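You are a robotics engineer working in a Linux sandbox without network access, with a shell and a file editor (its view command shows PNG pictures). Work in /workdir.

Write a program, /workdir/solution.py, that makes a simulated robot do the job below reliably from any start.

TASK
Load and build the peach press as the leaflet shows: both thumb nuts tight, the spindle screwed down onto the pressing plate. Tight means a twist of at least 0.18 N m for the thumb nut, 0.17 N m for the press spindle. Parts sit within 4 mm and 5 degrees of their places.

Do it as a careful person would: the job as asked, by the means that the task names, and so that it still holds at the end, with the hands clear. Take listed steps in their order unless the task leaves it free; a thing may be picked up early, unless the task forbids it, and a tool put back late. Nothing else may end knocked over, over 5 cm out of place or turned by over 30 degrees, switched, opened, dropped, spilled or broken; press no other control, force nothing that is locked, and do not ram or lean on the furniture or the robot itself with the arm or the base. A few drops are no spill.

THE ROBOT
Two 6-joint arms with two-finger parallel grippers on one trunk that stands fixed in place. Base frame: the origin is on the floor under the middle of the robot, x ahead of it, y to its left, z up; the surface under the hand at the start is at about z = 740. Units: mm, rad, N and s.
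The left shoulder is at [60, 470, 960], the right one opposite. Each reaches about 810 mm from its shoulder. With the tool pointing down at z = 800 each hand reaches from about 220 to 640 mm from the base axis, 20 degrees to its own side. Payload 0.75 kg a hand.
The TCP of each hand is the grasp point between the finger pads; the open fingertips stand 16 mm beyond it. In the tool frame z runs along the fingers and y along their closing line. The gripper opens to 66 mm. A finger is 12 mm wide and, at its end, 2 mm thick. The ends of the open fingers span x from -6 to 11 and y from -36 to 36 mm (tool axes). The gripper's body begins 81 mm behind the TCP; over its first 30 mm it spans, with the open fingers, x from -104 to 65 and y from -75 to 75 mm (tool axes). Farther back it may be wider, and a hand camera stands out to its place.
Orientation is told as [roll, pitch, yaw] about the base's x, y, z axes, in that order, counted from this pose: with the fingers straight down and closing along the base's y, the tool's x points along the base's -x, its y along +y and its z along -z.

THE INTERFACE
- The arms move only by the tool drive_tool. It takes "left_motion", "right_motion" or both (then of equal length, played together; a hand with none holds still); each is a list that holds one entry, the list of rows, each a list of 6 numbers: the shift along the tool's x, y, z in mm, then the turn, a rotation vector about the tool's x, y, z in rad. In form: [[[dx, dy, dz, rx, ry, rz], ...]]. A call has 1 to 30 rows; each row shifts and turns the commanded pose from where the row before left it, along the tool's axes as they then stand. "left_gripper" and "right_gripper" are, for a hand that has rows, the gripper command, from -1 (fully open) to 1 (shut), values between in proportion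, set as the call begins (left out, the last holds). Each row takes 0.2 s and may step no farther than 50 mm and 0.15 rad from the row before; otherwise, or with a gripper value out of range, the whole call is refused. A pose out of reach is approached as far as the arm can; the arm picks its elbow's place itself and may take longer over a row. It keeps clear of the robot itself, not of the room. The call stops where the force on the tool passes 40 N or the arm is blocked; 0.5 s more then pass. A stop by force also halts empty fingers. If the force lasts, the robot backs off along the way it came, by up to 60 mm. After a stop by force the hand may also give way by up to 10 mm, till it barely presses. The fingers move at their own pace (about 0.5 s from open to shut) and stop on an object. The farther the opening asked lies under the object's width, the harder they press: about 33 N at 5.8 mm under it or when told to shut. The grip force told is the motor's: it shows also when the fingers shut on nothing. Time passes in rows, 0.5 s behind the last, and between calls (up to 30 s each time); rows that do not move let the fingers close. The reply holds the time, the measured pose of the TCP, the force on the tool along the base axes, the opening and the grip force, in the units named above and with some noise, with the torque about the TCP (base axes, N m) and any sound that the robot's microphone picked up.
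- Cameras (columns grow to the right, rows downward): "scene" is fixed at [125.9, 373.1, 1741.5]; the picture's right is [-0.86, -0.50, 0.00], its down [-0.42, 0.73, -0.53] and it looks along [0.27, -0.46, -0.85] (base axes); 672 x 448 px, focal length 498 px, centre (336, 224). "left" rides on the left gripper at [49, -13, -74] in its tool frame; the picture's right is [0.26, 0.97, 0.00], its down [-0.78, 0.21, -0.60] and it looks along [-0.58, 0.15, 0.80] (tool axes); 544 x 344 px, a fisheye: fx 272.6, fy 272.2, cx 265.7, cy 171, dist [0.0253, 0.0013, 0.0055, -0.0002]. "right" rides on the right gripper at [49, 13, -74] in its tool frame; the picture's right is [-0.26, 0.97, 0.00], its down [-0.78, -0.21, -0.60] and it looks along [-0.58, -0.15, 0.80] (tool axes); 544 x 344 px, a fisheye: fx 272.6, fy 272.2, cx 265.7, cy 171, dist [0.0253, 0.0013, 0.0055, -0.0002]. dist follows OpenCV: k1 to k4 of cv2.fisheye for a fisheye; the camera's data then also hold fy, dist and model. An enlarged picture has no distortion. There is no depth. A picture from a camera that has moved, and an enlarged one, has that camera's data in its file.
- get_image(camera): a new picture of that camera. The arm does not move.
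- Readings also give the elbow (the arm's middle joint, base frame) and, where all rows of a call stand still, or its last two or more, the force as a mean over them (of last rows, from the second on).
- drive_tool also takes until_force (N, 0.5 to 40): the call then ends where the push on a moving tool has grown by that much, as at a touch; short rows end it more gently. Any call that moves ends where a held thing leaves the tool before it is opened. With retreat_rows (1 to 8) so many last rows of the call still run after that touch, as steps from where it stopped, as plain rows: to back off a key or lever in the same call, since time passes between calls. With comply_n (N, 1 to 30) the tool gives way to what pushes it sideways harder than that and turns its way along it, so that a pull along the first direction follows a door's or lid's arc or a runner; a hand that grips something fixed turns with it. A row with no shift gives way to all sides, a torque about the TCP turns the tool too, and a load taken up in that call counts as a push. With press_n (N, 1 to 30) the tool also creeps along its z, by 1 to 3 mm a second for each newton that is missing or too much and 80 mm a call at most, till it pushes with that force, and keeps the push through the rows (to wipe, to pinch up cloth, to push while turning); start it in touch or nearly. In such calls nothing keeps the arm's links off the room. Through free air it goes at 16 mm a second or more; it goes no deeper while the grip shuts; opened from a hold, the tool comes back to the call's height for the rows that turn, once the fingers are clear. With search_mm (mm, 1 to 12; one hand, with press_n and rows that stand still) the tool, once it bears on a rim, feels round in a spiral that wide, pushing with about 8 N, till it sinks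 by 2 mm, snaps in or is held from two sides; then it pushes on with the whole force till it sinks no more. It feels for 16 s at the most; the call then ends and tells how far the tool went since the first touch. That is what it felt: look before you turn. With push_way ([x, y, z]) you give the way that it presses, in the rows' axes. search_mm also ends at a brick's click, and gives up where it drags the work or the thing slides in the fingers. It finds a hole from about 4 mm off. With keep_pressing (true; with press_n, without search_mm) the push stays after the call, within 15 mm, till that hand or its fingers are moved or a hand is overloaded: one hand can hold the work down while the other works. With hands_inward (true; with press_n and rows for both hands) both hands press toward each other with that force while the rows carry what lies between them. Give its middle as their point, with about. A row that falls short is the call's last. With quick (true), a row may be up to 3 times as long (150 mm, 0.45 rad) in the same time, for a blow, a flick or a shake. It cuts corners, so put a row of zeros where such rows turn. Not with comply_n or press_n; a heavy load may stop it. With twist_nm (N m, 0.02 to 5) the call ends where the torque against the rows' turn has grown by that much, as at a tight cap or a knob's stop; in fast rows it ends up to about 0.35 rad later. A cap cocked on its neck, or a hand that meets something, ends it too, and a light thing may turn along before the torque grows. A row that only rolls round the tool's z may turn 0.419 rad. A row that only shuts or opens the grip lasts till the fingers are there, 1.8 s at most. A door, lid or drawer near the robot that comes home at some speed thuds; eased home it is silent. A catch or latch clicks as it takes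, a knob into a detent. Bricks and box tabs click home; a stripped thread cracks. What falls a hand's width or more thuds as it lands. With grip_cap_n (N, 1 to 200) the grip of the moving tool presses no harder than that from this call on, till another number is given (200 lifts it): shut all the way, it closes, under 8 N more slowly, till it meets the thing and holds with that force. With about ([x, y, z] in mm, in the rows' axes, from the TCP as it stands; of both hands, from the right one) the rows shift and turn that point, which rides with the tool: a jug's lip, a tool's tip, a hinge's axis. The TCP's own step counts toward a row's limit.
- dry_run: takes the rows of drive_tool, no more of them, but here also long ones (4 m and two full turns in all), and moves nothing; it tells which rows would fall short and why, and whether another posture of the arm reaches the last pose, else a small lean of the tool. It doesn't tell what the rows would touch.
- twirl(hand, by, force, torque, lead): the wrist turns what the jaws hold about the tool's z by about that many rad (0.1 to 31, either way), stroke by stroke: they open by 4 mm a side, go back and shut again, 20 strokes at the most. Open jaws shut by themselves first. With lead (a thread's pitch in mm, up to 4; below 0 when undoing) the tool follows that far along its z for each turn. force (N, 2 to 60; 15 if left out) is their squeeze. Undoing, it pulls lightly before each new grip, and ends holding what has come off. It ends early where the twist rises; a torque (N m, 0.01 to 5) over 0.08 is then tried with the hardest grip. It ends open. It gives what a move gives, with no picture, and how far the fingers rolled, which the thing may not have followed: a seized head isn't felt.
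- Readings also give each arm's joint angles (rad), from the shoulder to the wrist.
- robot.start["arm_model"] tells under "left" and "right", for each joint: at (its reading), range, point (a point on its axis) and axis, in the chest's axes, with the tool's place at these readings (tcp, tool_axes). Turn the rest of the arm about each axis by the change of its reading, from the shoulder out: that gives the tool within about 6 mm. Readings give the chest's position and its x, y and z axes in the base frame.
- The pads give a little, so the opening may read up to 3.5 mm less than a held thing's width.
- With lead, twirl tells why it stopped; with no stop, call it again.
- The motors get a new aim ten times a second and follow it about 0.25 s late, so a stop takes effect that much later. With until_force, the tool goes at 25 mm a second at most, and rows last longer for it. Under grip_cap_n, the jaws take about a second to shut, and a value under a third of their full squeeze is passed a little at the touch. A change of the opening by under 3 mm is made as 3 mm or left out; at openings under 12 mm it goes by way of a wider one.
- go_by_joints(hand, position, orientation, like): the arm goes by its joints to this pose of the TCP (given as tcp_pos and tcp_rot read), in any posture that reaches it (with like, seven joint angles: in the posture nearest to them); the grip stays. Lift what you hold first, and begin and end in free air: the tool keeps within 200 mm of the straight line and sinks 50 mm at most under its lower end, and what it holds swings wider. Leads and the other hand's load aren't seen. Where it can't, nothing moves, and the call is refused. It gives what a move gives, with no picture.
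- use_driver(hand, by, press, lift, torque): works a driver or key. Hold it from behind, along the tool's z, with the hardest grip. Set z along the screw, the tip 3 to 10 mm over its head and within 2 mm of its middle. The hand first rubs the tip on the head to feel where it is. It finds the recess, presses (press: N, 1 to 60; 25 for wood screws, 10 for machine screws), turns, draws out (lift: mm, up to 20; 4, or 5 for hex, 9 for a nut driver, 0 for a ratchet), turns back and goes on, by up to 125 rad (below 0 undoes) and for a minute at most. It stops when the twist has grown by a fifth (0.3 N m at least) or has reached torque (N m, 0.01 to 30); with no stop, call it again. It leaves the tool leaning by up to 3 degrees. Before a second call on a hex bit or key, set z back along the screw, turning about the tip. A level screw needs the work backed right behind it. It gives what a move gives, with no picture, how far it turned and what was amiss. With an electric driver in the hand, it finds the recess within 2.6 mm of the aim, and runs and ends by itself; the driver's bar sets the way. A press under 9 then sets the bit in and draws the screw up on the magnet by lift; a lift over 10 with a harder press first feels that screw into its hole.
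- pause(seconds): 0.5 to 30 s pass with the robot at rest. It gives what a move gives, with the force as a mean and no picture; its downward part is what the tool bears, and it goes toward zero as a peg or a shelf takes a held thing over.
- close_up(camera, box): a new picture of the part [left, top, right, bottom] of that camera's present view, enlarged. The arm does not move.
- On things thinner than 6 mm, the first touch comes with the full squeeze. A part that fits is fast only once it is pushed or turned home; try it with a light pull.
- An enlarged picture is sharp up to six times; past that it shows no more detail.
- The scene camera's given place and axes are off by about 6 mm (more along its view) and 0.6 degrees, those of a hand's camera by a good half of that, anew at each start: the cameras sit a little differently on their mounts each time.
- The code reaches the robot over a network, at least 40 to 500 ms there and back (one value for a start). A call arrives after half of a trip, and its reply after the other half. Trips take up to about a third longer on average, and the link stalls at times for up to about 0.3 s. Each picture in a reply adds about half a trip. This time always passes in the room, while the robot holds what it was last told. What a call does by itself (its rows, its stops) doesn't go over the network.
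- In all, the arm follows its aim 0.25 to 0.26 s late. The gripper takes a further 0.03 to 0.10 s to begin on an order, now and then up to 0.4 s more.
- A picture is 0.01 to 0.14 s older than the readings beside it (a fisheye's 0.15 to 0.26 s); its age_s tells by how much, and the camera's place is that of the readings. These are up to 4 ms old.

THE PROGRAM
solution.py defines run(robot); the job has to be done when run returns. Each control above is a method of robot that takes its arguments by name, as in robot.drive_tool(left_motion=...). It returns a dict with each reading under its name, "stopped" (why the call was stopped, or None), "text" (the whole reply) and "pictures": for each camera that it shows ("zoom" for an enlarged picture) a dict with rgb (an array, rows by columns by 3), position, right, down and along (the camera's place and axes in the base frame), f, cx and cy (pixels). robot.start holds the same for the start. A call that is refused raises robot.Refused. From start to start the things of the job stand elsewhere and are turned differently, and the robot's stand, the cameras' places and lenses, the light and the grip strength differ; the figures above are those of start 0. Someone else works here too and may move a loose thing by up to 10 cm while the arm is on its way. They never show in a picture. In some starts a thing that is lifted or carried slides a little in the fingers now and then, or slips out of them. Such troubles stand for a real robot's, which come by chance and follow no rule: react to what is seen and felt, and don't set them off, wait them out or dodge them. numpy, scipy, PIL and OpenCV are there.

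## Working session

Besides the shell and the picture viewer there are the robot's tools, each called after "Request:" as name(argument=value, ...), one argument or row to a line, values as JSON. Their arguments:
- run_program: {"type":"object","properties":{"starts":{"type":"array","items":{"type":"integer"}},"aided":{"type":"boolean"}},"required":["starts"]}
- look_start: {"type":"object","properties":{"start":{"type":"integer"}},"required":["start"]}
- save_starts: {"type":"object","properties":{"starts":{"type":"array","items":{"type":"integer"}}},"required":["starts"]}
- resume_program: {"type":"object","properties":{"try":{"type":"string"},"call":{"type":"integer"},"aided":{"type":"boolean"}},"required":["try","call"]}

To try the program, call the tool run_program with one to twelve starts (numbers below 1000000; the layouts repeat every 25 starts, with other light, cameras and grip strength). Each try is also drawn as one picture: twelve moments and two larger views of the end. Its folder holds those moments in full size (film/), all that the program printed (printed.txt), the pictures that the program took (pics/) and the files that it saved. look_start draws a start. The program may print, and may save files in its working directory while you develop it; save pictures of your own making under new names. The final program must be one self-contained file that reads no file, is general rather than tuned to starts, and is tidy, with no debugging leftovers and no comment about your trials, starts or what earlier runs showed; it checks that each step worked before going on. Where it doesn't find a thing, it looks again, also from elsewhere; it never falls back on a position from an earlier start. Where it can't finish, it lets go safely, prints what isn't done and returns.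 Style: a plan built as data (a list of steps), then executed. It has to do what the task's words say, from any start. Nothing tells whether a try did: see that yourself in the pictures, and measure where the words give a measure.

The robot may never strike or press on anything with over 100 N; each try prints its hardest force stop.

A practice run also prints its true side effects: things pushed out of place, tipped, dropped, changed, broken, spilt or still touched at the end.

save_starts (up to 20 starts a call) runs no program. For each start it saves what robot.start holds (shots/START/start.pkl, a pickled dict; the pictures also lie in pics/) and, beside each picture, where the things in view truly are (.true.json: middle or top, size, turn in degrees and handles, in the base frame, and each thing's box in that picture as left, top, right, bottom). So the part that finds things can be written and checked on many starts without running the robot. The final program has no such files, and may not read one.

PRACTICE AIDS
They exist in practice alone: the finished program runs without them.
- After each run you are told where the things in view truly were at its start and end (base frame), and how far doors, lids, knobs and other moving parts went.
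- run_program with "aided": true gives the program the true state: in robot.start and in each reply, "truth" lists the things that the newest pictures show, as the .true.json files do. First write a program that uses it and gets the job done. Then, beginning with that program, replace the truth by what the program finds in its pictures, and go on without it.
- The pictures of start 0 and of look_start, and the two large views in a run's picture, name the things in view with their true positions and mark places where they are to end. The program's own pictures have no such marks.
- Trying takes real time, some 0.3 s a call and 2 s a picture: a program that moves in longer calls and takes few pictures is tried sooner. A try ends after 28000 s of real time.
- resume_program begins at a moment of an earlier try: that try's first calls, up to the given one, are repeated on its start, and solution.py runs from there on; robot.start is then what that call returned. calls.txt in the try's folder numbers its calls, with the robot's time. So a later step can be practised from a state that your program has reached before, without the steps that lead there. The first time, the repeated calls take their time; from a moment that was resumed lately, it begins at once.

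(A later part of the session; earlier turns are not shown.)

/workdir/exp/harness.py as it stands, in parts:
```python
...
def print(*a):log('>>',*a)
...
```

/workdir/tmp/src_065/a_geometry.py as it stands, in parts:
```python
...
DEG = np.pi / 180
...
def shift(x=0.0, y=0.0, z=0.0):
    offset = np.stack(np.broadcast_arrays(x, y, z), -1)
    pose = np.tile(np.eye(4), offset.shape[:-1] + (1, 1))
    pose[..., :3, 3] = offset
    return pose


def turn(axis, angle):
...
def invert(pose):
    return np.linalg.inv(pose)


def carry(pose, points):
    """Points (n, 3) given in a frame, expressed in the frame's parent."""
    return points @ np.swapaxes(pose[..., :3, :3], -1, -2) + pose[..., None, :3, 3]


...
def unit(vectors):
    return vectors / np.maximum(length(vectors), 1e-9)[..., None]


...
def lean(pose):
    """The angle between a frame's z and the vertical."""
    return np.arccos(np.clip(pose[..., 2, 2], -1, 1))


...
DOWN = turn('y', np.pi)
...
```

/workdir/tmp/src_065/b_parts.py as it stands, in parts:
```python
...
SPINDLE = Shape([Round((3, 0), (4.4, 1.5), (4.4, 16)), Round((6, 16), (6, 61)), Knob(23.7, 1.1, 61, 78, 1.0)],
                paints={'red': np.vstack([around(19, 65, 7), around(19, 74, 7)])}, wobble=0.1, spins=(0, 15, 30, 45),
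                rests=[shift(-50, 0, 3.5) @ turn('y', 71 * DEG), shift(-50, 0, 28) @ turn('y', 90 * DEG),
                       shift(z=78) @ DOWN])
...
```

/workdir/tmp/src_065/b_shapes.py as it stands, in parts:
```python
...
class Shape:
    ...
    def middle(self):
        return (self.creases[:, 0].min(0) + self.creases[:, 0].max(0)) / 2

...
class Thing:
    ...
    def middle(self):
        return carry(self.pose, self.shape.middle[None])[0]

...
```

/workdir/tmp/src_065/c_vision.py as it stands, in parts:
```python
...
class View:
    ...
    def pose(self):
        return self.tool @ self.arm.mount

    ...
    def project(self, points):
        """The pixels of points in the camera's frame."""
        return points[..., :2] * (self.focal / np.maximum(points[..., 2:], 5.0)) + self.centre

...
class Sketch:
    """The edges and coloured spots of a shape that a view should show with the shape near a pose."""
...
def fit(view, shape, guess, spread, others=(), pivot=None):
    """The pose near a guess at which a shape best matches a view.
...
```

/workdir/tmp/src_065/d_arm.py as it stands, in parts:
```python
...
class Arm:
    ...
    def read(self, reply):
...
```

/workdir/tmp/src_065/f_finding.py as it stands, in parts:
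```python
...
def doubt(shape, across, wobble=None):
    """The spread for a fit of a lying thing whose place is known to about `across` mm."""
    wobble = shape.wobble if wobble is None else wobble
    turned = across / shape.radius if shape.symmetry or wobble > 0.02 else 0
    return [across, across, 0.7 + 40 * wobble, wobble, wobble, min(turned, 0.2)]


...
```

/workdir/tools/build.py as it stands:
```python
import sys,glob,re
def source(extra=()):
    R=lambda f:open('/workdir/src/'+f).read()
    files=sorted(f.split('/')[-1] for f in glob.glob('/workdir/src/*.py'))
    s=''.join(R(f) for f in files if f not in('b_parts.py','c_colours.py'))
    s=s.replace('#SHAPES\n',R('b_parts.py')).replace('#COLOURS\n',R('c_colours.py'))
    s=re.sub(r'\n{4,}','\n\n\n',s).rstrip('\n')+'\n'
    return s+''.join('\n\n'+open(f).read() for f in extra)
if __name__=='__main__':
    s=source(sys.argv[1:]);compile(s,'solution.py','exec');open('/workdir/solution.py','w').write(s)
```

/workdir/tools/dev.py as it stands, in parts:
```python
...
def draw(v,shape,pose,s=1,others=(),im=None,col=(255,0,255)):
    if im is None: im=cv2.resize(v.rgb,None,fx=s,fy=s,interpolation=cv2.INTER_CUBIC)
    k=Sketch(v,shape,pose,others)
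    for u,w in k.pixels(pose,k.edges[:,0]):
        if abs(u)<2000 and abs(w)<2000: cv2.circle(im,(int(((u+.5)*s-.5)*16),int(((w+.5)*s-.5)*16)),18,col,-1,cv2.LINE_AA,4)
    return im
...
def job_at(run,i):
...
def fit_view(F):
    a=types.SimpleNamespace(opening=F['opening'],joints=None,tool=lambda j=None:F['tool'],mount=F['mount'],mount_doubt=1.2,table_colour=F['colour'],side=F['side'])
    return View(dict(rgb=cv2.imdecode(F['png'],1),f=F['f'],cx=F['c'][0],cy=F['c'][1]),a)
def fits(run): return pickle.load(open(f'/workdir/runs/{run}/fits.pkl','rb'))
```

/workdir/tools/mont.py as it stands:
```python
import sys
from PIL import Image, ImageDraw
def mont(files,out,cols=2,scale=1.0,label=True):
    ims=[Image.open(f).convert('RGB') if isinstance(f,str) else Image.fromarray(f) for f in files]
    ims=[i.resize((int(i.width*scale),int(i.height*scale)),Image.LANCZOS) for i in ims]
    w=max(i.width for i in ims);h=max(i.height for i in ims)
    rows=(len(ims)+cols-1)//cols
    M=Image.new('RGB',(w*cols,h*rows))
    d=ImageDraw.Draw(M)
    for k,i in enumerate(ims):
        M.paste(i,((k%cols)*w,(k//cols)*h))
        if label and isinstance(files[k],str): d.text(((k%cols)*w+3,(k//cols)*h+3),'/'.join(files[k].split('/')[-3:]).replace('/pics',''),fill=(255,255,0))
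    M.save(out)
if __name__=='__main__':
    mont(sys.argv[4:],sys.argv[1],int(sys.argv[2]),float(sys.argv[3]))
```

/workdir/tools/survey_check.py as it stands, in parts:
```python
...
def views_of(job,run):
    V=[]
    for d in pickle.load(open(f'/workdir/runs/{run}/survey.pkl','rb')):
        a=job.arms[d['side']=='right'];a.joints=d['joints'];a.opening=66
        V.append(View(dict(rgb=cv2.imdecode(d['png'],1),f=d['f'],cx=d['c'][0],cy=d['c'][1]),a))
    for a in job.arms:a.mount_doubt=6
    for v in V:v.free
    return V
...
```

View /workdir/tmp/m.png

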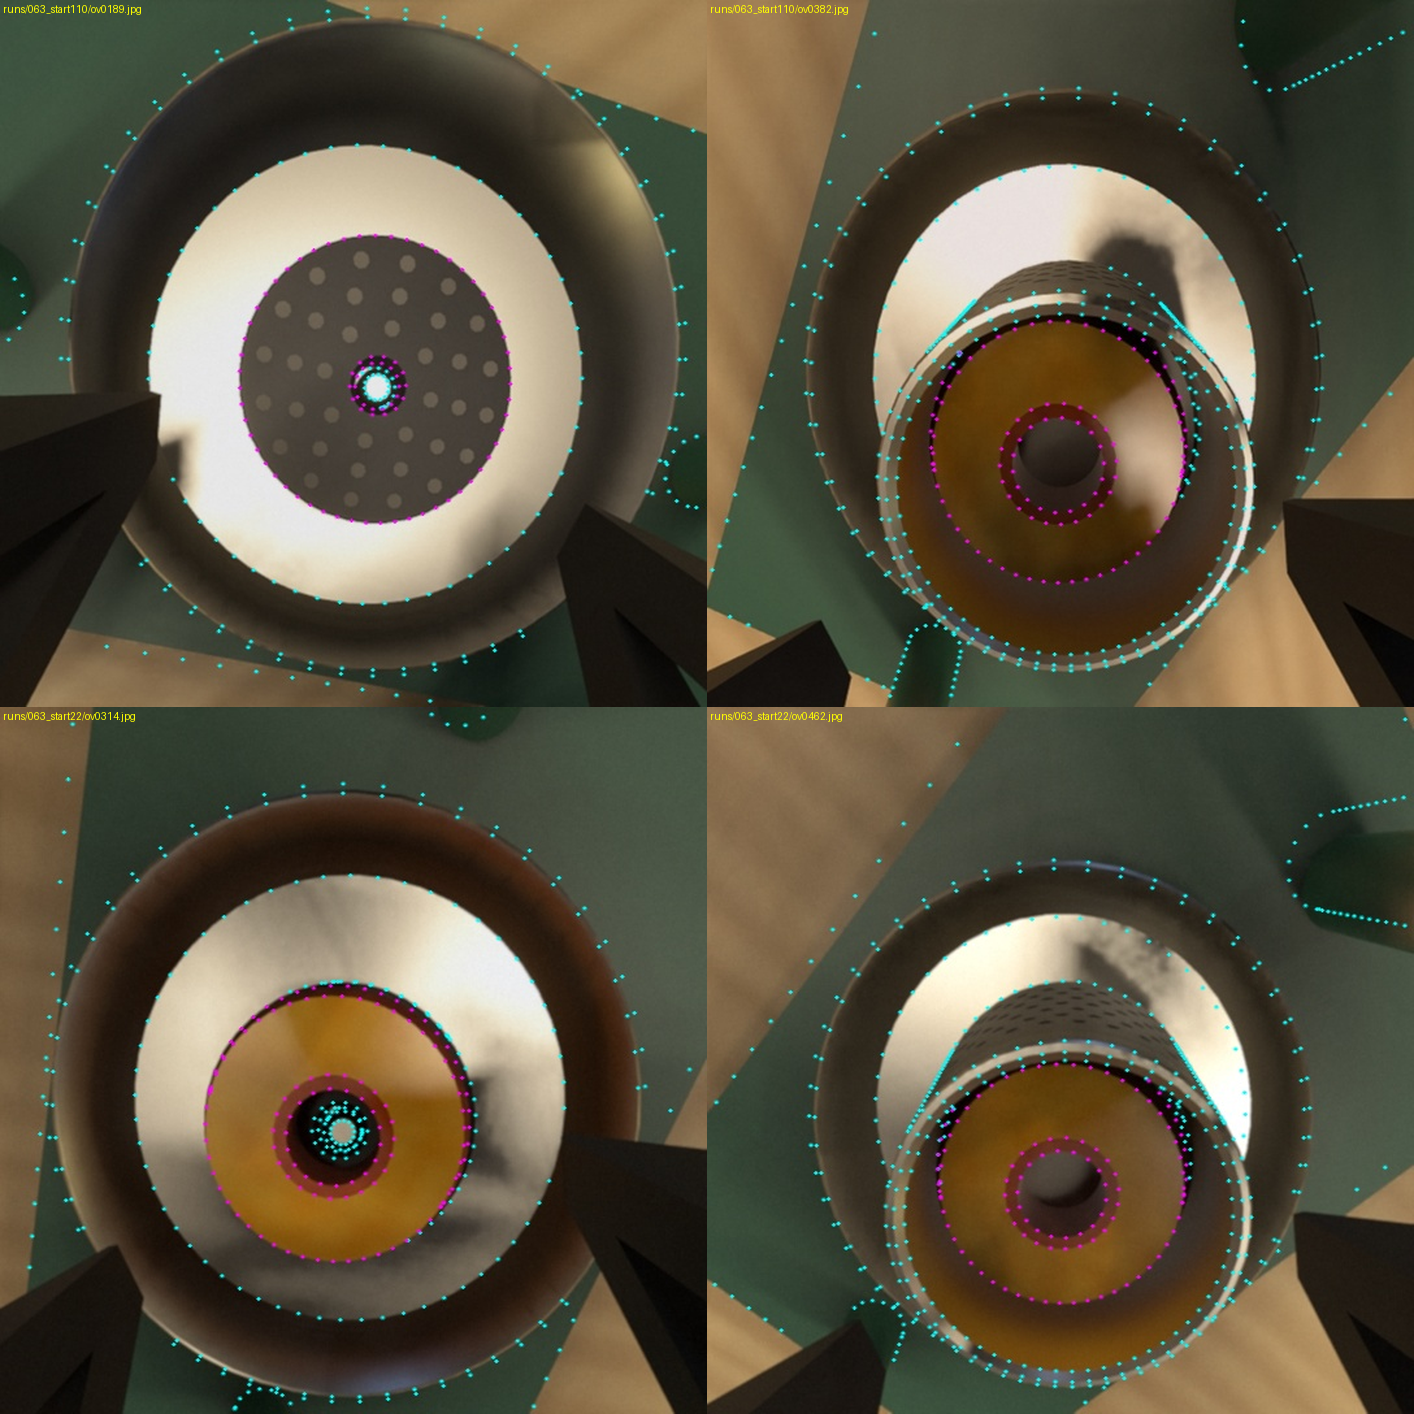

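```bash
cd /workdir/runs/065_start122/pics && ls | grep "^1[0-9][0-9][0-9]_.*png" | head -30 | tr '\n' ' '; python /workdir/tools/mont.py /workdir/tmp/m.png 4 0.65 $(ls | grep "^1[0-9][0-9][0-9]_.*png" | sed -n 2,13p)
```

```text
1006_zoom.png 1032_zoom.png 1034_zoom.png 1058_zoom.png 1063_zoom.png 1066_zoom.png 1069_zoom.png 1074_zoom.png 1094_zoom.png 1096_zoom.png 1109_zoom.png 1115_zoom.png 1118_zoom.png 1121_zoom.png 1126_zoom.png 1142_zoom.png 1144_zoom.png 1159_zoom.png 1164_zoom.png 1167_zoom.png 1170_zoom.png 1174_zoom.png 1191_zoom.png 1193_zoom.png 1208_zoom.png 1213_zoom.png 1216_zoom.png 1219_zoom.png 1223_zoom.png 1245_zoom.png 
```

View /workdir/tmp/m.png

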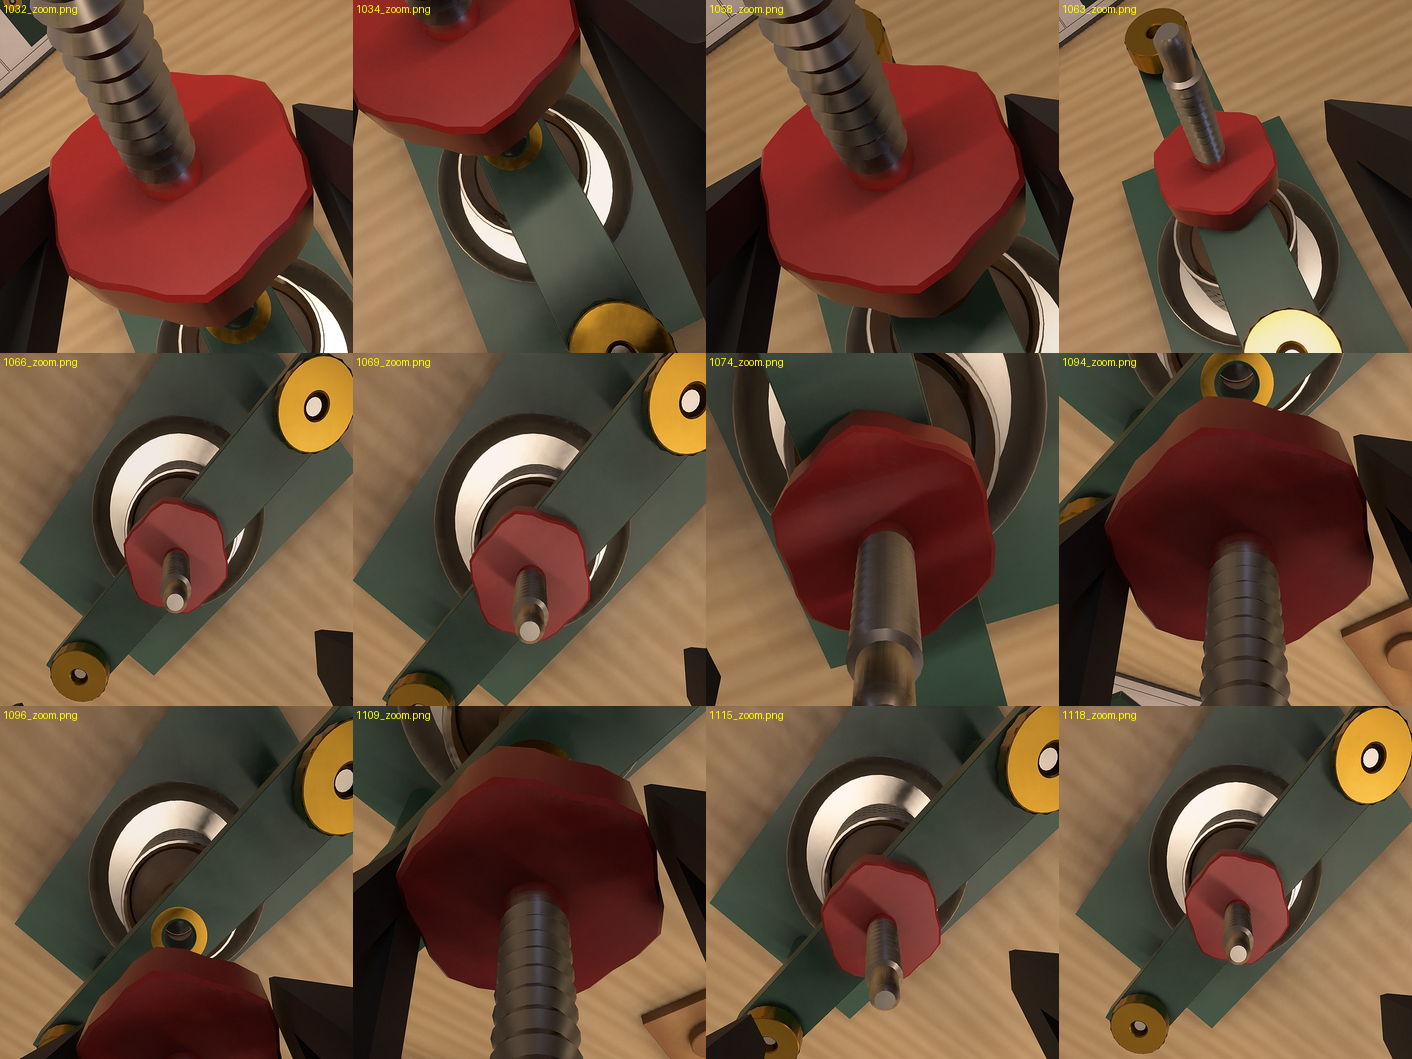

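```bash
cd /workdir/runs/065_start122/pics && python /workdir/tools/mont.py /workdir/tmp/m.png 4 0.5 982_zoom.png 985_zoom.png 1006_zoom.png 1032_zoom.png; ls | grep "^9[6-9][0-9]_.*png"; awk 'NR>=930 && NR<=1004' ../calls.txt | cut -d' ' -f1,2,4 | grep -v drive | tr '\n' ' '; sed -n 47,215p /workdir/src/h_builder.py
```

```text
960_zoom.png
971_zoom.png
982_zoom.png
985_zoom.png
947 1291.7 pause 948 1291.8 close_up 972 1325.6 pause 973 1325.7 close_up 974 1328.1 pause 975 1328.2 close_up 998 1348.8 pause 999 1349.0 close_up 1003 1355.6 pause 1004 1355.7 close_up     def pick_costs(self, thing, grips=None):
        grips = grips or GRIPS[thing.shape]
        return self.costs(thing, thing.pose, grips, grips.opening, 25, graze=GRAZE) + grips.costs

    def put_costs(self, thing, goal, entry, spare=SPARE):
        grips = GRIPS[thing.shape]
        return self.costs(thing, shift(z=grips.drop) @ goal, grips, grips.release, entry + HOVER, spare=spare).min(1)

    def recheck(self, arm, thing):
        """Looks at a thing from where the arm is and corrects its pose; tells whether it is still there."""
        view, shape = arm.look(extent(thing, 16)), thing.shape
        seen = refit(view, shape, thing.pose, doubt(shape, 3, max(shape.wobble, 0.04 * thing.fallen)),
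                     doubt(shape, 9, max(shape.wobble, 0.1)), self.room.others(thing))
        if seen.near_merit > 0.5:
            thing.pose, thing.seen_from = seen.pose, view.eye
            self.room.bed(thing)
        return seen.near_merit > 0.5

    def free_spots(self, thing, keep_clear):
        """Poses in which a thing could lie on the table well clear of all else, the nearest first."""
        shape = thing.shape
        rest = min(shape.rests, key=lambda pose: pose[2, 3])
        headings = np.arange(0, shape.symmetry or 2 * np.pi * (lean(rest) > 0.1) + 0.1, 30 * DEG)
        x, y, yaw = grid(np.arange(self.room.front + 30, 680, 35), np.arange(self.room.right + 80, 560, 35), headings)
        poses = shift(x, y, TABLE) @ turn('z', yaw) @ rest
        points = carry(poses, shape.creases[::len(shape.creases) // 30, 0])
        gaps = np.minimum(points[..., 0] - self.room.front, points[..., 1] - self.room.right - 40).min(1)
        for other in self.room.others(thing) + list(keep_clear):
            near = length(poses[:, :3, 3] - other.middle) < other.shape.radius + 2 * shape.radius + 40
            gaps[near] = np.minimum(gaps[near], other.distance(points[near]).min(1))
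        poses = poses[gaps > 28]
        return poses[np.argsort(length(poses[:, :3, 3] - thing.middle))]

    def best_spot(self, thing, first_costs, later_costs, keep_clear):
        """The free spot to which a thing can be taken, and from which it can be taken on, at the least cost."""
        grips, spots = GRIPS[thing.shape], self.free_spots(thing, keep_clear)
        spots, later = spots[::len(spots) // 250 + 1], later_costs + grips.costs

        def total(put, take):
            return (first_costs + put).min((-1, -2)) + (later + take).min((-1, -2))

        rough = np.full((len(spots), *first_costs.shape), np.inf)
        for side, arm in enumerate(self.arms):
            ways = np.isfinite(first_costs[side]) | np.isfinite(later[side]) & (later[side].argsort().argsort() < 24)
            if ways.any():
                turns = likenesses(thing.shape)[::1 if thing.shape.symmetry else 2, None]
                tools = spots[:, None, None] @ turns @ grips.tools[ways]
                rough[:, side, ways] = reach_costs(arm, tools, 25).min(1)
        detours = length(spots[:, :3, 3] - thing.middle) / 250
        choices = []
        estimates = total(rough, rough) + detours
        for index in np.argsort(estimates)[:np.isfinite(estimates).sum()]:
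            put = self.put_costs(thing, shift(z=grips.overhang) @ spots[index], 0)
            take = self.costs(thing, spots[index], grips, grips.opening, 25).min(1)
            choices.append((total(put, take) + detours[index], spots[index], put))
            if len(choices) >= 60 or sum(np.isfinite(choice[0]) for choice in choices) >= 8:
                break
        return min(choices, key=lambda choice: choice[0], default=(np.inf, None, None))

    def set_aside(self, thing, later_costs=None, keep_clear=()):
        """Moves a thing to a free spot on the table; tells whether it got there."""
        grips = GRIPS[thing.shape]
        if later_costs is None:
            later_costs = np.zeros((len(self.arms), len(grips.tools)))
        cost, spot, put_costs = self.best_spot(thing, self.pick_costs(thing).min(1), later_costs, keep_clear)
        if np.isfinite(cost):
            arm = self.pick(thing, put_costs)
        else:
            choices = [grips] + [odd for shape, odd in ODD_GRIPS if shape is thing.shape and thing.fallen]
            usable = [choice for choice in choices if np.isfinite(self.pick_costs(thing, choice)).any()]
            if not usable:
                return self.uncover(thing, keep_clear)
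            arm = self.pick(thing, np.zeros((len(self.arms), 1)), usable[-1])
            if arm:
                self.measure_load(arm)
                first_costs = np.array([grips.costs + (np.inf if other is arm else 0) for other in self.arms])
                _, spot, put_costs = self.best_spot(thing, first_costs, later_costs, keep_clear)
                arm = self.hand_over(arm, put_costs)
        if arm:
            self.put_down(arm, spot)
        return bool(arm)

    def meeting(self, giver, taker, later_costs):
        """The giver's posture and the taker's grip for passing the held thing in the air between the arms."""
        thing, grips = giver.held, GRIPS[giver.held.shape]
        x, y, z, *angles = grid([380, 460], [-100, 0, 100], [950, 1030], np.arange(0, 360, 30) * DEG,
                                np.array([45, 65, 85]) * DEG, np.arange(0, 360, 45) * DEG)
        tools = shift(x, y, z) @ pointing(*angles)
        costs = reach_costs(giver, tools, 0) + (z - 950) / 200
        tools, costs = tools[costs < 2], costs[costs < 2]
        costs += 20 * (self.room.clearance(giver, giver.solve(tools)) < 25)
        best = (np.inf, None, None)
        for grip, later in zip(grips.tools, later_costs + grips.costs):
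            for turned in likenesses(thing.shape) if later < best[0] else ():
                totals = later + costs + strain(taker.solve(tools @ giver.in_hand @ turned @ grip))
                tool = tools[totals.argmin()]
                if totals.min() < best[0]:
                    taking = tool @ giver.in_hand @ turned @ grip
                    with self.room.minding(giver, giver.solve(tool)):
                        gap = min(self.room.clearance(taker, work_postures(taker, taking, 0), opening, [thing]).min()
                                  for opening in (grips.width, grips.opening))
                    total = totals.min() + reach_costs(taker, taking, 0) + (15 / gap if gap > 2 else np.inf)
                    best = min(best, (total, giver.solve(tool), turned @ grip), key=lambda way: way[0])
        if best[1] is None:
            raise Trouble(f'the {thing.name} cannot be passed to the other hand')
        return best[1:]

    def hand_over(self, giver, later_costs):
        """Passes the held thing to the other hand, which takes it by a grip that suits what comes later."""
        thing, side = giver.held, 1 - self.arms.index(giver)
        taker = self.arms[side]
        posture, grip = self.meeting(giver, taker, later_costs[side])
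        self.room.travel(giver, posture)
        self.measure_load(giver)
        with self.room.minding(giver, giver.joints):
            self.room.travel(taker, taker.solve(thing.pose @ grip @ shift(z=-STAND_OFF)))
            taker.grip(OPEN)
            seen = fit(taker.look(extent(thing, 16)), thing.shape, thing.pose, [2.5] * 3 + [0.03] * 3,
                       self.room.things[-1:])
            thing.pose = aligned(seen.pose, thing.pose, thing.shape) if seen.near_merit > 0.45 else thing.pose
            if not self.grasp(taker, thing, GRIPS[thing.shape], thing.pose @ grip):
                self.room.park(taker)
                raise Trouble(f'the {taker.side} hand got no hold of the {thing.name}')
        self.let_go(giver, giver.grips.release)
        with self.room.minding(taker, taker.joints):
            self.room.park(giver)
        self.measure_load(taker)
        return taker

    def put_down(self, arm, spot):
        thing, grips = arm.held, arm.grips
        goal = self.hover(arm, shift(z=grips.overhang) @ spot, 0)
        self.measure_load(arm)
        self.lower(arm, aligned(goal, thing.pose, thing.shape), 0, exact=False)
        self.let_go(arm, grips.release)
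        thing.pose = shift(z=-grips.drop - grips.overhang) @ thing.pose
        if not self.recheck(arm, thing):
            thing.fallen = True
            self.scout.search(thing)

    def free(self, arm):
        """Lays what an arm holds on the nearest spot that will do, aslant if need be, and opens the hand."""
        if arm.held:
            thing, points = arm.held, arm.held.shape.creases[:, 0]
            thing.pose = arm.tool() @ arm.in_hand
            spots = np.array([*self.free_spots(thing, ())[:200:2], self.taken_from])
            for slant in np.radians([0, 20, 40, 60]):
                tilted = spots @ turn('y', slant)
                rise = carry(spots, points)[..., 2].min(1) - carry(tilted, points)[..., 2].min(1)
                tilted = shift(z=rise) @ tilted
                costs = [self.hold_costs(arm, shift(z=arm.grips.overhang) @ spot, 0).min() for spot in tilted]
                costs[-1] += 10
                if np.isfinite(min(costs)):
                    break
            self.put_down(arm, tilted[np.argmin(costs)])
        arm.grip(OPEN)

    def uncover(self, thing, keep_clear):
        """Sets aside the neighbour that keeps the fingers from a thing."""
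        neighbours = [other for other in self.room.others(thing) if other.shape in GRIPS]
        for other in sorted(neighbours, key=lambda other: other.distance(thing.middle))[:3]:
            pose, other.pose = other.pose, None
            freed = np.isfinite(self.pick_costs(thing)).any()
            other.pose = pose
            if freed and np.isfinite(self.pick_costs(other)).any() and not np.isfinite(self.pick_costs(thing)).any():
                elbow_room = Thing('', Shape([Round((70, 0), (70, 30))]), on_table(thing.pose))
                self.set_aside(other, keep_clear=[*keep_clear, elbow_room])
                return False
        return self.rake(thing)
```

View /workdir/tmp/m.png

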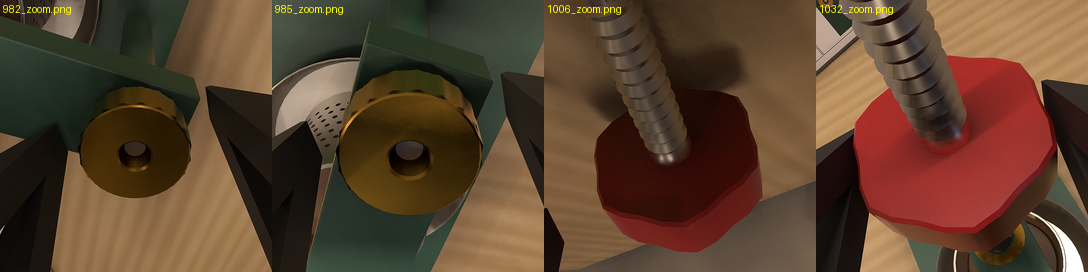

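```bash
cd /workdir && tools/go.sh - - 1 - False; cat tools/survey_check.py | head -40; grep -n "def doubt" -A6 src/f_finding.py; grep -n "^DOWN" src/*.py; sed -n 64,93p src/b_shapes.py
```

```text
# survey_check.py RUN... : reruns the finding on recorded surveys and compares with the truth
import sys,os
os.environ['OMP_NUM_THREADS']='1';os.environ['OPENBLAS_NUM_THREADS']='1'
exec(open('/workdir/tools/dev.py').read())
import json,lib,multiprocessing as mp
cv2.setNumThreads(1)
def true_of(run):
    s=int(run.split('start')[1])%25;out={}
    for f in glob.glob(f'/workdir/shots/{s}/**/*.true.json',recursive=True):
        T=json.load(open(f))
        for x in (T['things'] if isinstance(T,dict) else T):out.setdefault(x['name'],set()).add(tuple(x.get('centre',x.get('middle'))))
    return out
def views_of(job,run):
    V=[]
    for d in pickle.load(open(f'/workdir/runs/{run}/survey.pkl','rb')):
        a=job.arms[d['side']=='right'];a.joints=d['joints'];a.opening=66
        V.append(View(dict(rgb=cv2.imdecode(d['png'],1),f=d['f'],cx=d['c'][0],cy=d['c'][1]),a))
    for a in job.arms:a.mount_doubt=6
    for v in V:v.free
    return V
def check(run):
    job=job_at(run,1);V=views_of(job,run)[:8];T=true_of(run);t0=time.time()
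    for t in job.room.things:
        if t is not job.base:t.pose=None
    job.scout.confirm=lambda t:True
    missing=job.scout.find_all(V) if hasattr(job.scout,'find_all') else [t for t in job.room.things if t.pose is None and not job.scout.find(t,V)]
    out=[]
    for t in job.room.things:
        if t.pose is None:out.append(f'{t.name} MISSING');continue
        job.room.bed(t)
        tr=T.get(t.name.replace('first ','').replace('second ',''))
        if not tr:continue
        e=min(length(np.array(c[:2])-t.middle[:2]) for c in tr)
        m=getattr(t,'merit',0)
        if e>(14 if t.name!='leaflet' else 45) or 0<m<0.52:out.append(f'{t.name} off {e:.0f} merit {m:.2f}')
    return f'{run} {time.time()-t0:.0f}s '+'; '.join(out)
if __name__=='__main__':
    runs=sys.argv[1:] or sorted(f.split('/')[-2] for f in glob.glob('/workdir/runs/*/survey.pkl') if os.path.getsize(f)>1e5 and os.path.exists(f.replace('survey','state1')))
    with mp.Pool(2) as p:
        for r in p.imap(check,runs):print(r,flush=True)
12:def doubt(shape, across, wobble=None):
13-    """The spread for a fit of a lying thing whose place is known to about `across` mm."""
14-    wobble = shape.wobble if wobble is None else wobble
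15-    turned = across / shape.radius if shape.symmetry or wobble > 0.02 else 0
16-    return [across, across, 0.7 + 40 * wobble, wobble, wobble, min(turned, 0.2)]
17-
18-
src/a_geometry.py:106:DOWN = turn('y', np.pi)
class Knob:
    """An upright knob with six lobes, one of them along x, and bevelled rims."""
    bores = ()

    def __init__(self, radius, lobe, low, high, bevel):
        self.radius, self.lobe = radius, lobe
        self.heights, self.insets = np.array([low, low + bevel, high - bevel, high]), np.array([bevel, 0, 0, bevel])

    def reach(self, angle, z):
        return self.radius + self.lobe * np.cos(6 * angle) - np.interp(z, self.heights, self.insets)

    def rim(self, z, count):
        angle = np.linspace(0, 2 * np.pi, count, endpoint=False) + np.array([[0], [1e-3]])
        reach = self.reach(angle, z)
        here, ahead = np.stack([reach * np.cos(angle), reach * np.sin(angle), z + 0 * angle], -1)
        return np.stack([here, unit(ahead - here)], 1)

    def distance(self, points):
        z = points[..., 2]
        return corner_distance(length(points[..., :2]) - self.reach(heading(points), z),
                               np.maximum(self.heights[0] - z, z - self.heights[-1]))

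    def creases(self):
        return [self.rim(z, 48) for z in self.heights]

    def flanks(self, eye):
        points, tangents = np.swapaxes(self.rim(self.heights[1], 240), 0, 1)
        facing = np.cross(tangents, eye - points)[:, 2] > 0
        return [segment(point, [*point[:2], self.heights[2]], 3.0) for point in points[facing != np.roll(facing, 1)]]
```

Request:
run_program(
  starts=[122],
  aided=true,
)

```text
start 122: the program ran to its end; ended at 137 s after 84 calls; force stops 0; side effects: none; picture: runs/066_start122/film.png
truly, at the start (base frame, mm): press base middle [468.0, -114.0, 811.0], turned 160.0 degrees; juice pan middle [305.0, 152.0, 753.0], turned -95.0 degrees; drain plate middle [505.0, 232.0, 764.0], turned -109.0 degrees; press sleeve middle [326.0, 309.0, 773.0], turned 100.0 degrees; peach ring middle [331.0, -331.0, 752.0], turned -69.0 degrees; divider plate middle [533.0, 312.0, 762.0], turned -109.0 degrees; peach ring middle [358.0, -403.0, 752.0], turned -69.0 degrees; pressing plate middle [477.0, 152.0, 779.0], turned -109.0 degrees; cross bar middle [622.0, -353.0, 753.0], turned 172.0 degrees; thumb nut middle [311.0, 20.0, 748.0], turned -46.0 degrees; thumb nut middle [273.0, -107.0, 748.0], turned -168.0 degrees; press spindle middle [474.0, -524.0, 756.0], turned 66.0 degrees; fruit dish middle [345.0, -367.0, 744.0], turned -69.0 degrees; plate board middle [505.0, 232.0, 750.0], turned -109.0 degrees; spindle rest middle [651.0, -399.0, 760.0], turned -108.0 degrees; leaflet middle [757.0, -22.0, 873.0], turned -79.0 degrees
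truly, at the end (base frame, mm): press base middle [468.0, -114.0, 811.0], turned 160.0 degrees; juice pan middle [305.0, 152.0, 753.0], turned -95.0 degrees; drain plate middle [505.0, 232.0, 764.0], turned -109.0 degrees; press sleeve middle [326.0, 309.0, 773.0], turned 100.0 degrees; peach ring middle [331.0, -331.0, 752.0], turned -69.0 degrees; divider plate middle [533.0, 312.0, 762.0], turned -109.0 degrees; peach ring middle [358.0, -403.0, 752.0], turned -69.0 degrees; pressing plate middle [477.0, 152.0, 779.0], turned -109.0 degrees; cross bar middle [622.0, -353.0, 753.0], turned 172.0 degrees; thumb nut middle [311.0, 20.0, 748.0], turned -46.0 degrees; thumb nut middle [273.0, -107.0, 748.0], turned -168.0 degrees; press spindle middle [474.0, -524.0, 756.0], turned 66.0 degrees; fruit dish middle [345.0, -367.0, 744.0], turned -69.0 degrees; spindle rest middle [651.0, -399.0, 760.0], turned -108.0 degrees; plate board middle [505.0, 232.0, 750.0], turned -109.0 degrees
```

```bash
cd /workdir && cat > tmp/t80.py <<'EOF'
exec(open('/workdir/tools/survey_check.py').read().split("def check")[0])
run='066_start122';job=job_at(run,1);V=views_of(job,run);t=job.named['press spindle']
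print(t.middle,t.pose[:3,2],lean(t.pose)/DEG,len(V))
ims=[]
for v in V:
    px=v.project(carry(invert(v.pose),t.middle[None]))[0]
    if (px>0).all() and (px<544).all():
        im=draw(v,SPINDLE,t.pose,4);x,y=(px*4).astype(int);im=cv2.copyMakeBorder(im,200,200,200,200,cv2.BORDER_CONSTANT)[y:y+400,x:x+400];ims.append(np.ascontiguousarray(im))
        s=fit(v,SPINDLE,t.pose,doubt(SPINDLE,2.5));r=fit(v,SPINDLE,s.pose@shift(z=139)@DOWN,[2,2,2,.1,.1,.1]);print(v.arm.side,s.edges,s.paint,len(Sketch(v,SPINDLE,s.pose).edges),'rev',r.edges,r.paint,len(Sketch(v,SPINDLE,r.pose).edges))
mont(ims,'tmp/m.png',4,1)
EOF
python tmp/t80.py; tail -3 runs/066_start122/log.txt | cut -c1-700
```

```text
[ 474.45 -525.58  756.2 ] [-0.36 -0.87  0.33] 70.99999999999999 8
right 0.7825111 0.9321725027901786 190 rev 0.7206699 0.8571428571428571 145
right 0.65791017 0.8571428571428571 157 rev 0.7319546 1.0 92
right 0.0 0.0 0 rev 0.0 0.0 0
[0 0s 0] == 0 look over the table
[84 137s 145] found press base [472, -117, 812]; leaflet [735, -32, 872]; cross bar [624, -357, 752]; first peach ring [361, -405, 751]; second peach ring [334, -333, 751]; press spindle [474, -526, 756]; juice pan [311, 151, 753]; drain plate [511, 229, 764]; divider plate [542, 308, 763]; pressing plate [483, 148, 778]; plate board [512, 229, 750]; fruit dish [347, -370, 743]; first thumb nut [277, -108, 749]; second thumb nut [316, 18, 748]; press sleeve [333, 309, 773]; spindle rest [654, -403, 759] 232.0 -734.0
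[84 137s 145] == end
```

View /workdir/tmp/m.png

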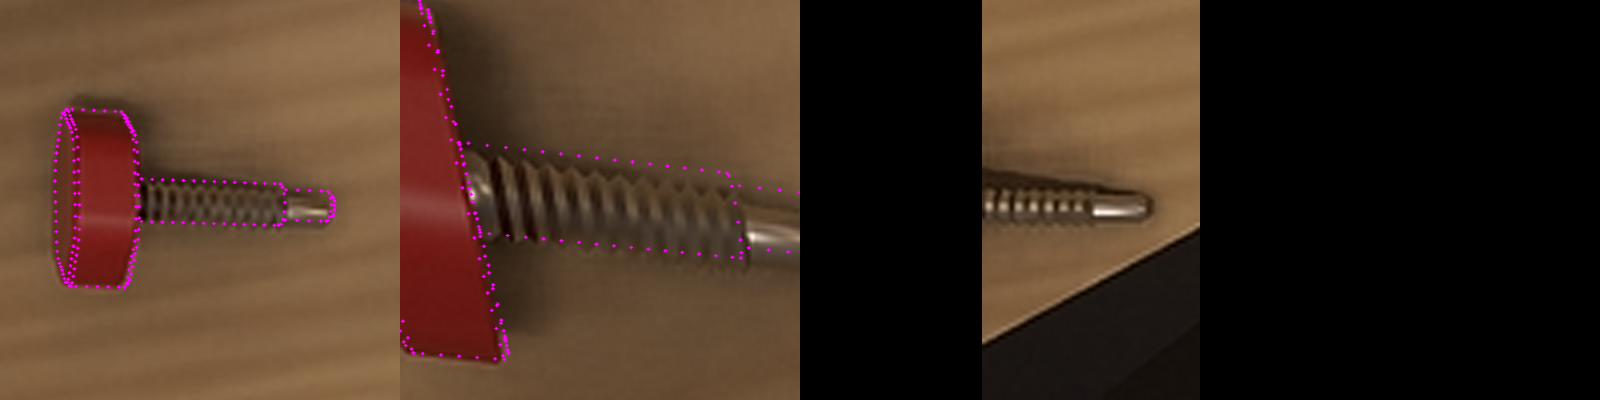

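```bash
cd /workdir && cat > tmp/t81.py <<'EOF'
import os;os.environ['OMP_NUM_THREADS']='1'
exec(open('/workdir/tools/dev.py').read())
import multiprocessing as mp
cv2.setNumThreads(1)
SH={k:v for k,v in globals().items() if isinstance(v,Shape)}
def N(v,s,o):return len(Sketch(v,SPINDLE,s.pose,o).edges)
def rev(v,s,o):
    c=shift(*carry(s.pose,np.array([[0,0,69.5]]))[0]);out=[]
    for g in (s.pose@shift(z=139)@DOWN,c@turn('z',np.pi)@invert(c)@s.pose):
        out.append(fit(v,SPINDLE,g,[2,2,2,.1,.1,.1],o,c))
    return out
def one(run):
    out=[]
    try:F=fits(run)
    except Exception:return out
    for i,f in enumerate(F):
        if f['name']=='SPINDLE' and f['who'] in('recheck','is_seated') and not(i+1<len(F) and F[i+1]['n']==f['n']):
            v=fit_view(f);o=[Thing('',SH[n],p) for n,p in f['others'] if n in SH]
            s=fit(v,SPINDLE,f['pose'],[.5,.5,.5,.01,.01,.01],o);R=rev(v,s,o)
            r=max(R,key=lambda r:r.edges);B=rev(v,r,o)
            ang=np.arccos(unit(v.eye-carry(s.pose,np.array([[0,0,69.5]]))[0])@s.pose[:3,2])/DEG
            out.append((run,f['n'],f['who'],ang,[(x.edges,N(v,x,o),x.paint) for x in [s,*R,*B]]))
    return out
runs=sorted(f.split('/')[-2] for f in glob.glob('/workdir/runs/0[56]*/fits.pkl') if f.split('/')[-2]>'054')
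with mp.Pool(2) as p:R=sum(p.map(one,runs),[])
pickle.dump(R,open('tmp/r81.pkl','wb'))
for run,n,who,ang,E in R:print(run[-8:],n,who[:3],'%3.0f'%ang,' '.join('%.2f/%d=%3.0f'%(e,k,(e-.45)*k) for e,k,p in E))
EOF
time python tmp/t81.py
```

```text
_start25 941 rec  57 0.71/159= 41 0.56/140= 15 0.16/122=-36 0.71/159= 41 0.15/164=-49
_start25 985 is_  55 0.78/164= 54 0.77/148= 47 0.78/162= 53 0.76/142= 45 0.77/162= 52
_start28 874 rec  43 0.72/156= 43 0.56/158= 18 0.20/142=-36 0.73/158= 44 0.17/139=-39
_start28 917 is_  41 0.78/155= 51 0.72/153= 41 0.78/155= 52 0.71/153= 40 0.79/155= 52
_start29 883 rec  41 0.71/141= 37 0.57/142= 17 0.26/142=-26 0.70/141= 35 0.28/135=-23
_start29 928 is_  39 0.77/142= 46 0.69/138= 32 0.77/143= 46 0.68/138= 32 0.78/143= 47
_start30 781 rec  69 0.64/170= 32 0.61/142= 23 0.31/139=-20 0.64/170= 33 0.26/165=-32
_start30 819 is_  68 0.69/170= 40 0.73/137= 38 0.69/168= 41 0.69/170= 41 0.73/136= 39
_start31 969 rec  40 0.71/141= 36 0.58/144= 18 0.20/142=-35 0.71/141= 36 0.22/143=-33
_start31 1004 is_  38 0.76/141= 43 0.66/142= 30 0.75/142= 43 0.66/142= 30 0.75/143= 44
_start32 969 rec  24 0.70/123= 30 0.46/172=  2 0.26/142=-28 0.70/123= 31 0.28/138=-24
_start32 1016 is_  24 0.79/124= 43 0.55/171= 17 0.80/124= 43 0.55/171= 17 0.79/124= 43
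_start52 813 rec  49 0.76/148= 46 0.63/141= 25 0.30/151=-23 0.76/148= 46 0.15/141=-42
_start52 867 is_  52 0.70/149= 38 0.68/132= 30 0.71/149= 38 0.68/133= 31 0.73/152= 42
_start43 1083 rec  51 0.73/154= 43 0.64/141= 26 0.24/139=-29 0.73/155= 44 0.20/168=-42
_start43 1133 is_  51 0.73/156= 43 0.67/141= 32 0.73/155= 43 0.67/141= 32 0.72/155= 43
_start51 1145 rec  39 0.69/143= 34 0.62/147= 24 0.27/142=-25 0.69/143= 34 0.25/141=-28
_start51 1195 is_  40 0.77/153= 48 0.72/150= 40 0.78/152= 49 0.72/149= 41 0.78/151= 50
_start58 128 rec  65 0.80/164= 57 0.73/141= 39 0.27/137=-25 0.80/164= 57 0.24/174=-37
_start58 159 rec  66 0.78/165= 54 0.73/140= 39 0.25/136=-27 0.78/166= 55 0.27/167=-30
_start59 838 rec  40 0.61/146= 24 0.53/150= 13 0.19/146=-37 0.60/146= 22 0.17/140=-39
_start59 887 is_  38 0.76/147= 46 0.66/146= 31 0.77/149= 48 0.67/146= 32 0.76/150= 47
_start60 1030 rec  41 0.76/147= 45 0.59/150= 21 0.59/150= 21 0.76/147= 46 0.76/146= 45
_start60 1082 is_  39 0.79/149= 50 0.71/147= 38 0.79/149= 51 0.71/148= 38 0.79/149= 51
_start63 996 rec  39 0.78/146= 48 0.60/152= 23 0.19/145=-38 0.78/146= 48 0.19/141=-37
_start63 1044 is_  37 0.82/150= 56 0.71/150= 38 0.83/150= 56 0.71/150= 39 0.82/150= 56
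_start66 924 rec  41 0.70/145= 37 0.55/149= 15 0.19/143=-37 0.72/145= 39 0.21/140=-33
_start66 974 is_  38 0.78/148= 49 0.68/148= 34 0.79/150= 50 0.68/148= 34 0.80/150= 52
_start69 1013 rec  24 0.72/123= 33 0.45/169=  0 0.24/139=-29 0.70/123= 30 0.25/139=-28
_start69 1067 is_  23 0.84/123= 48 0.56/166= 19 0.85/123= 49 0.57/166= 19 0.85/123= 49
_start58 162 rec  24 0.72/132= 35 0.50/188=  9 0.24/144=-30 0.72/133= 36 0.23/142=-31
_start58 192 rec  26 0.75/123= 37 0.50/164=  9 0.23/137=-30 0.75/123= 37 0.23/141=-32
_start58 1168 rec  41 0.70/139= 34 0.58/142= 18 0.21/138=-34 0.69/139= 33 0.19/148=-38
_start58 1213 is_  39 0.73/140= 39 0.65/138= 27 0.75/141= 42 0.64/138= 27 0.73/141= 40
_start78 915 rec  38 0.70/151= 38 0.56/155= 17 0.20/145=-36 0.71/149= 38 0.23/140=-30
_start78 955 is_  38 0.78/151= 50 0.70/151= 38 0.80/152= 54 0.70/150= 38 0.80/152= 53
_start80 912 rec  70 0.69/166= 40 0.65/138= 28 0.28/138=-24 0.67/164= 37 0.24/161=-34
_start80 950 is_  68 0.70/167= 42 0.76/135= 41 0.70/167= 42 0.70/167= 42 0.75/135= 40
_start82 960 rec  27 0.73/123= 35 0.48/166=  6 0.27/142=-26 0.74/123= 35 0.28/144=-25
_start82 1007 is_  27 0.78/124= 41 0.54/164= 15 0.78/124= 41 0.54/164= 15 0.78/124= 41
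_start86 1100 rec  41 0.74/146= 43 0.60/149= 22 0.19/143=-37 0.74/146= 43 0.21/142=-34
_start86 1137 is_  40 0.77/147= 47 0.72/144= 39 0.78/146= 48 0.72/145= 39 0.79/145= 50
_start87 825 rec  54 0.80/160= 56 0.67/145= 31 0.25/144=-29 0.80/160= 56 0.29/159=-25
_start87 866 is_  53 0.81/157= 56 0.76/141= 44 0.81/157= 56 0.76/141= 44 0.81/157= 56
_start92 1040 rec  71 0.68/169= 39 0.65/138= 27 0.31/132=-18 0.67/168= 37 0.29/174=-27
_start92 1088 is_  70 0.70/164= 41 0.75/133= 40 0.70/164= 42 0.70/164= 41 0.75/133= 40
start107 956 rec  41 0.79/143= 48 0.63/145= 25 0.24/150=-31 0.80/141= 49 0.19/151=-39
start107 1002 is_  42 0.72/142= 39 0.67/137= 30 0.73/142= 39 0.66/137= 29 0.73/142= 40
start112 892 rec  57 0.75/160= 48 0.64/141= 27 0.28/129=-22 0.76/158= 49 0.20/155=-39
start112 947 is_  48 0.78/148= 49 0.75/139= 42 0.78/149= 50 0.75/139= 42 0.78/150= 50
_start75 880 rec  56 0.73/157= 45 0.58/139= 18 0.13/121=-39 0.73/156= 44 0.15/167=-50
_start75 925 is_  54 0.75/153= 46 0.71/134= 35 0.75/153= 45 0.71/134= 36 0.75/153= 46
_start77 893 rec  67 0.78/167= 56 0.71/140= 36 0.29/139=-22 0.78/166= 55 0.29/159=-26
_start77 899 rec  53 0.77/157= 50 0.63/142= 25 0.24/134=-28 0.76/157= 49 0.28/172=-30
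_start77 939 is_  54 0.75/156= 47 0.72/136= 37 0.75/157= 47 0.73/136= 38 0.75/158= 47
_start79 860 rec  41 0.69/142= 33 0.58/144= 19 0.32/147=-20 0.68/142= 33 0.27/146=-27
_start79 904 is_  38 0.76/145= 45 0.67/141= 31 0.75/145= 44 0.67/144= 31 0.77/144= 46
_start81 899 rec  39 0.68/145= 33 0.56/148= 16 0.26/147=-28 0.67/145= 33 0.27/151=-27
_start81 938 is_  38 0.79/144= 49 0.70/142= 35 0.78/145= 48 0.68/143= 33 0.78/145= 48
_start90 957 rec  52 0.72/165= 45 0.62/152= 26 0.17/126=-35 0.73/165= 46 0.23/162=-35
_start90 1005 is_  52 0.76/155= 49 0.77/137= 43 0.76/157= 48 0.76/157= 48 0.77/137= 43
_start93 1035 rec  50 0.69/147= 36 0.61/136= 22 0.18/115=-31 0.70/147= 36 0.15/153=-46
_start93 1078 is_  53 0.70/149= 38 0.68/129= 30 0.70/147= 37 0.68/129= 30 0.70/147= 37
start101 1078 rec  40 0.74/147= 43 0.63/154= 27 0.19/143=-37 0.72/147= 39 0.28/135=-23
start101 1121 is_  37 0.80/150= 52 0.71/148= 38 0.80/147= 52 0.70/149= 37 0.80/147= 52
start110 903 rec  32 0.77/142= 45 0.52/168= 12 0.45/160= -1 0.77/141= 45 0.76/141= 44
start110 953 is_  28 0.81/133= 48 0.59/164= 24 0.81/133= 48 0.59/164= 23 0.82/133= 49
_start22 978 rec  39 0.69/143= 35 0.58/148= 20 0.18/146=-39 0.71/143= 38 0.19/142=-37
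_start22 1019 is_  39 0.78/154= 50 0.70/152= 38 0.78/154= 51 0.70/151= 38 0.78/155= 52
real	2m10.088s
user	3m37.307s
sys	0m3.006s
```

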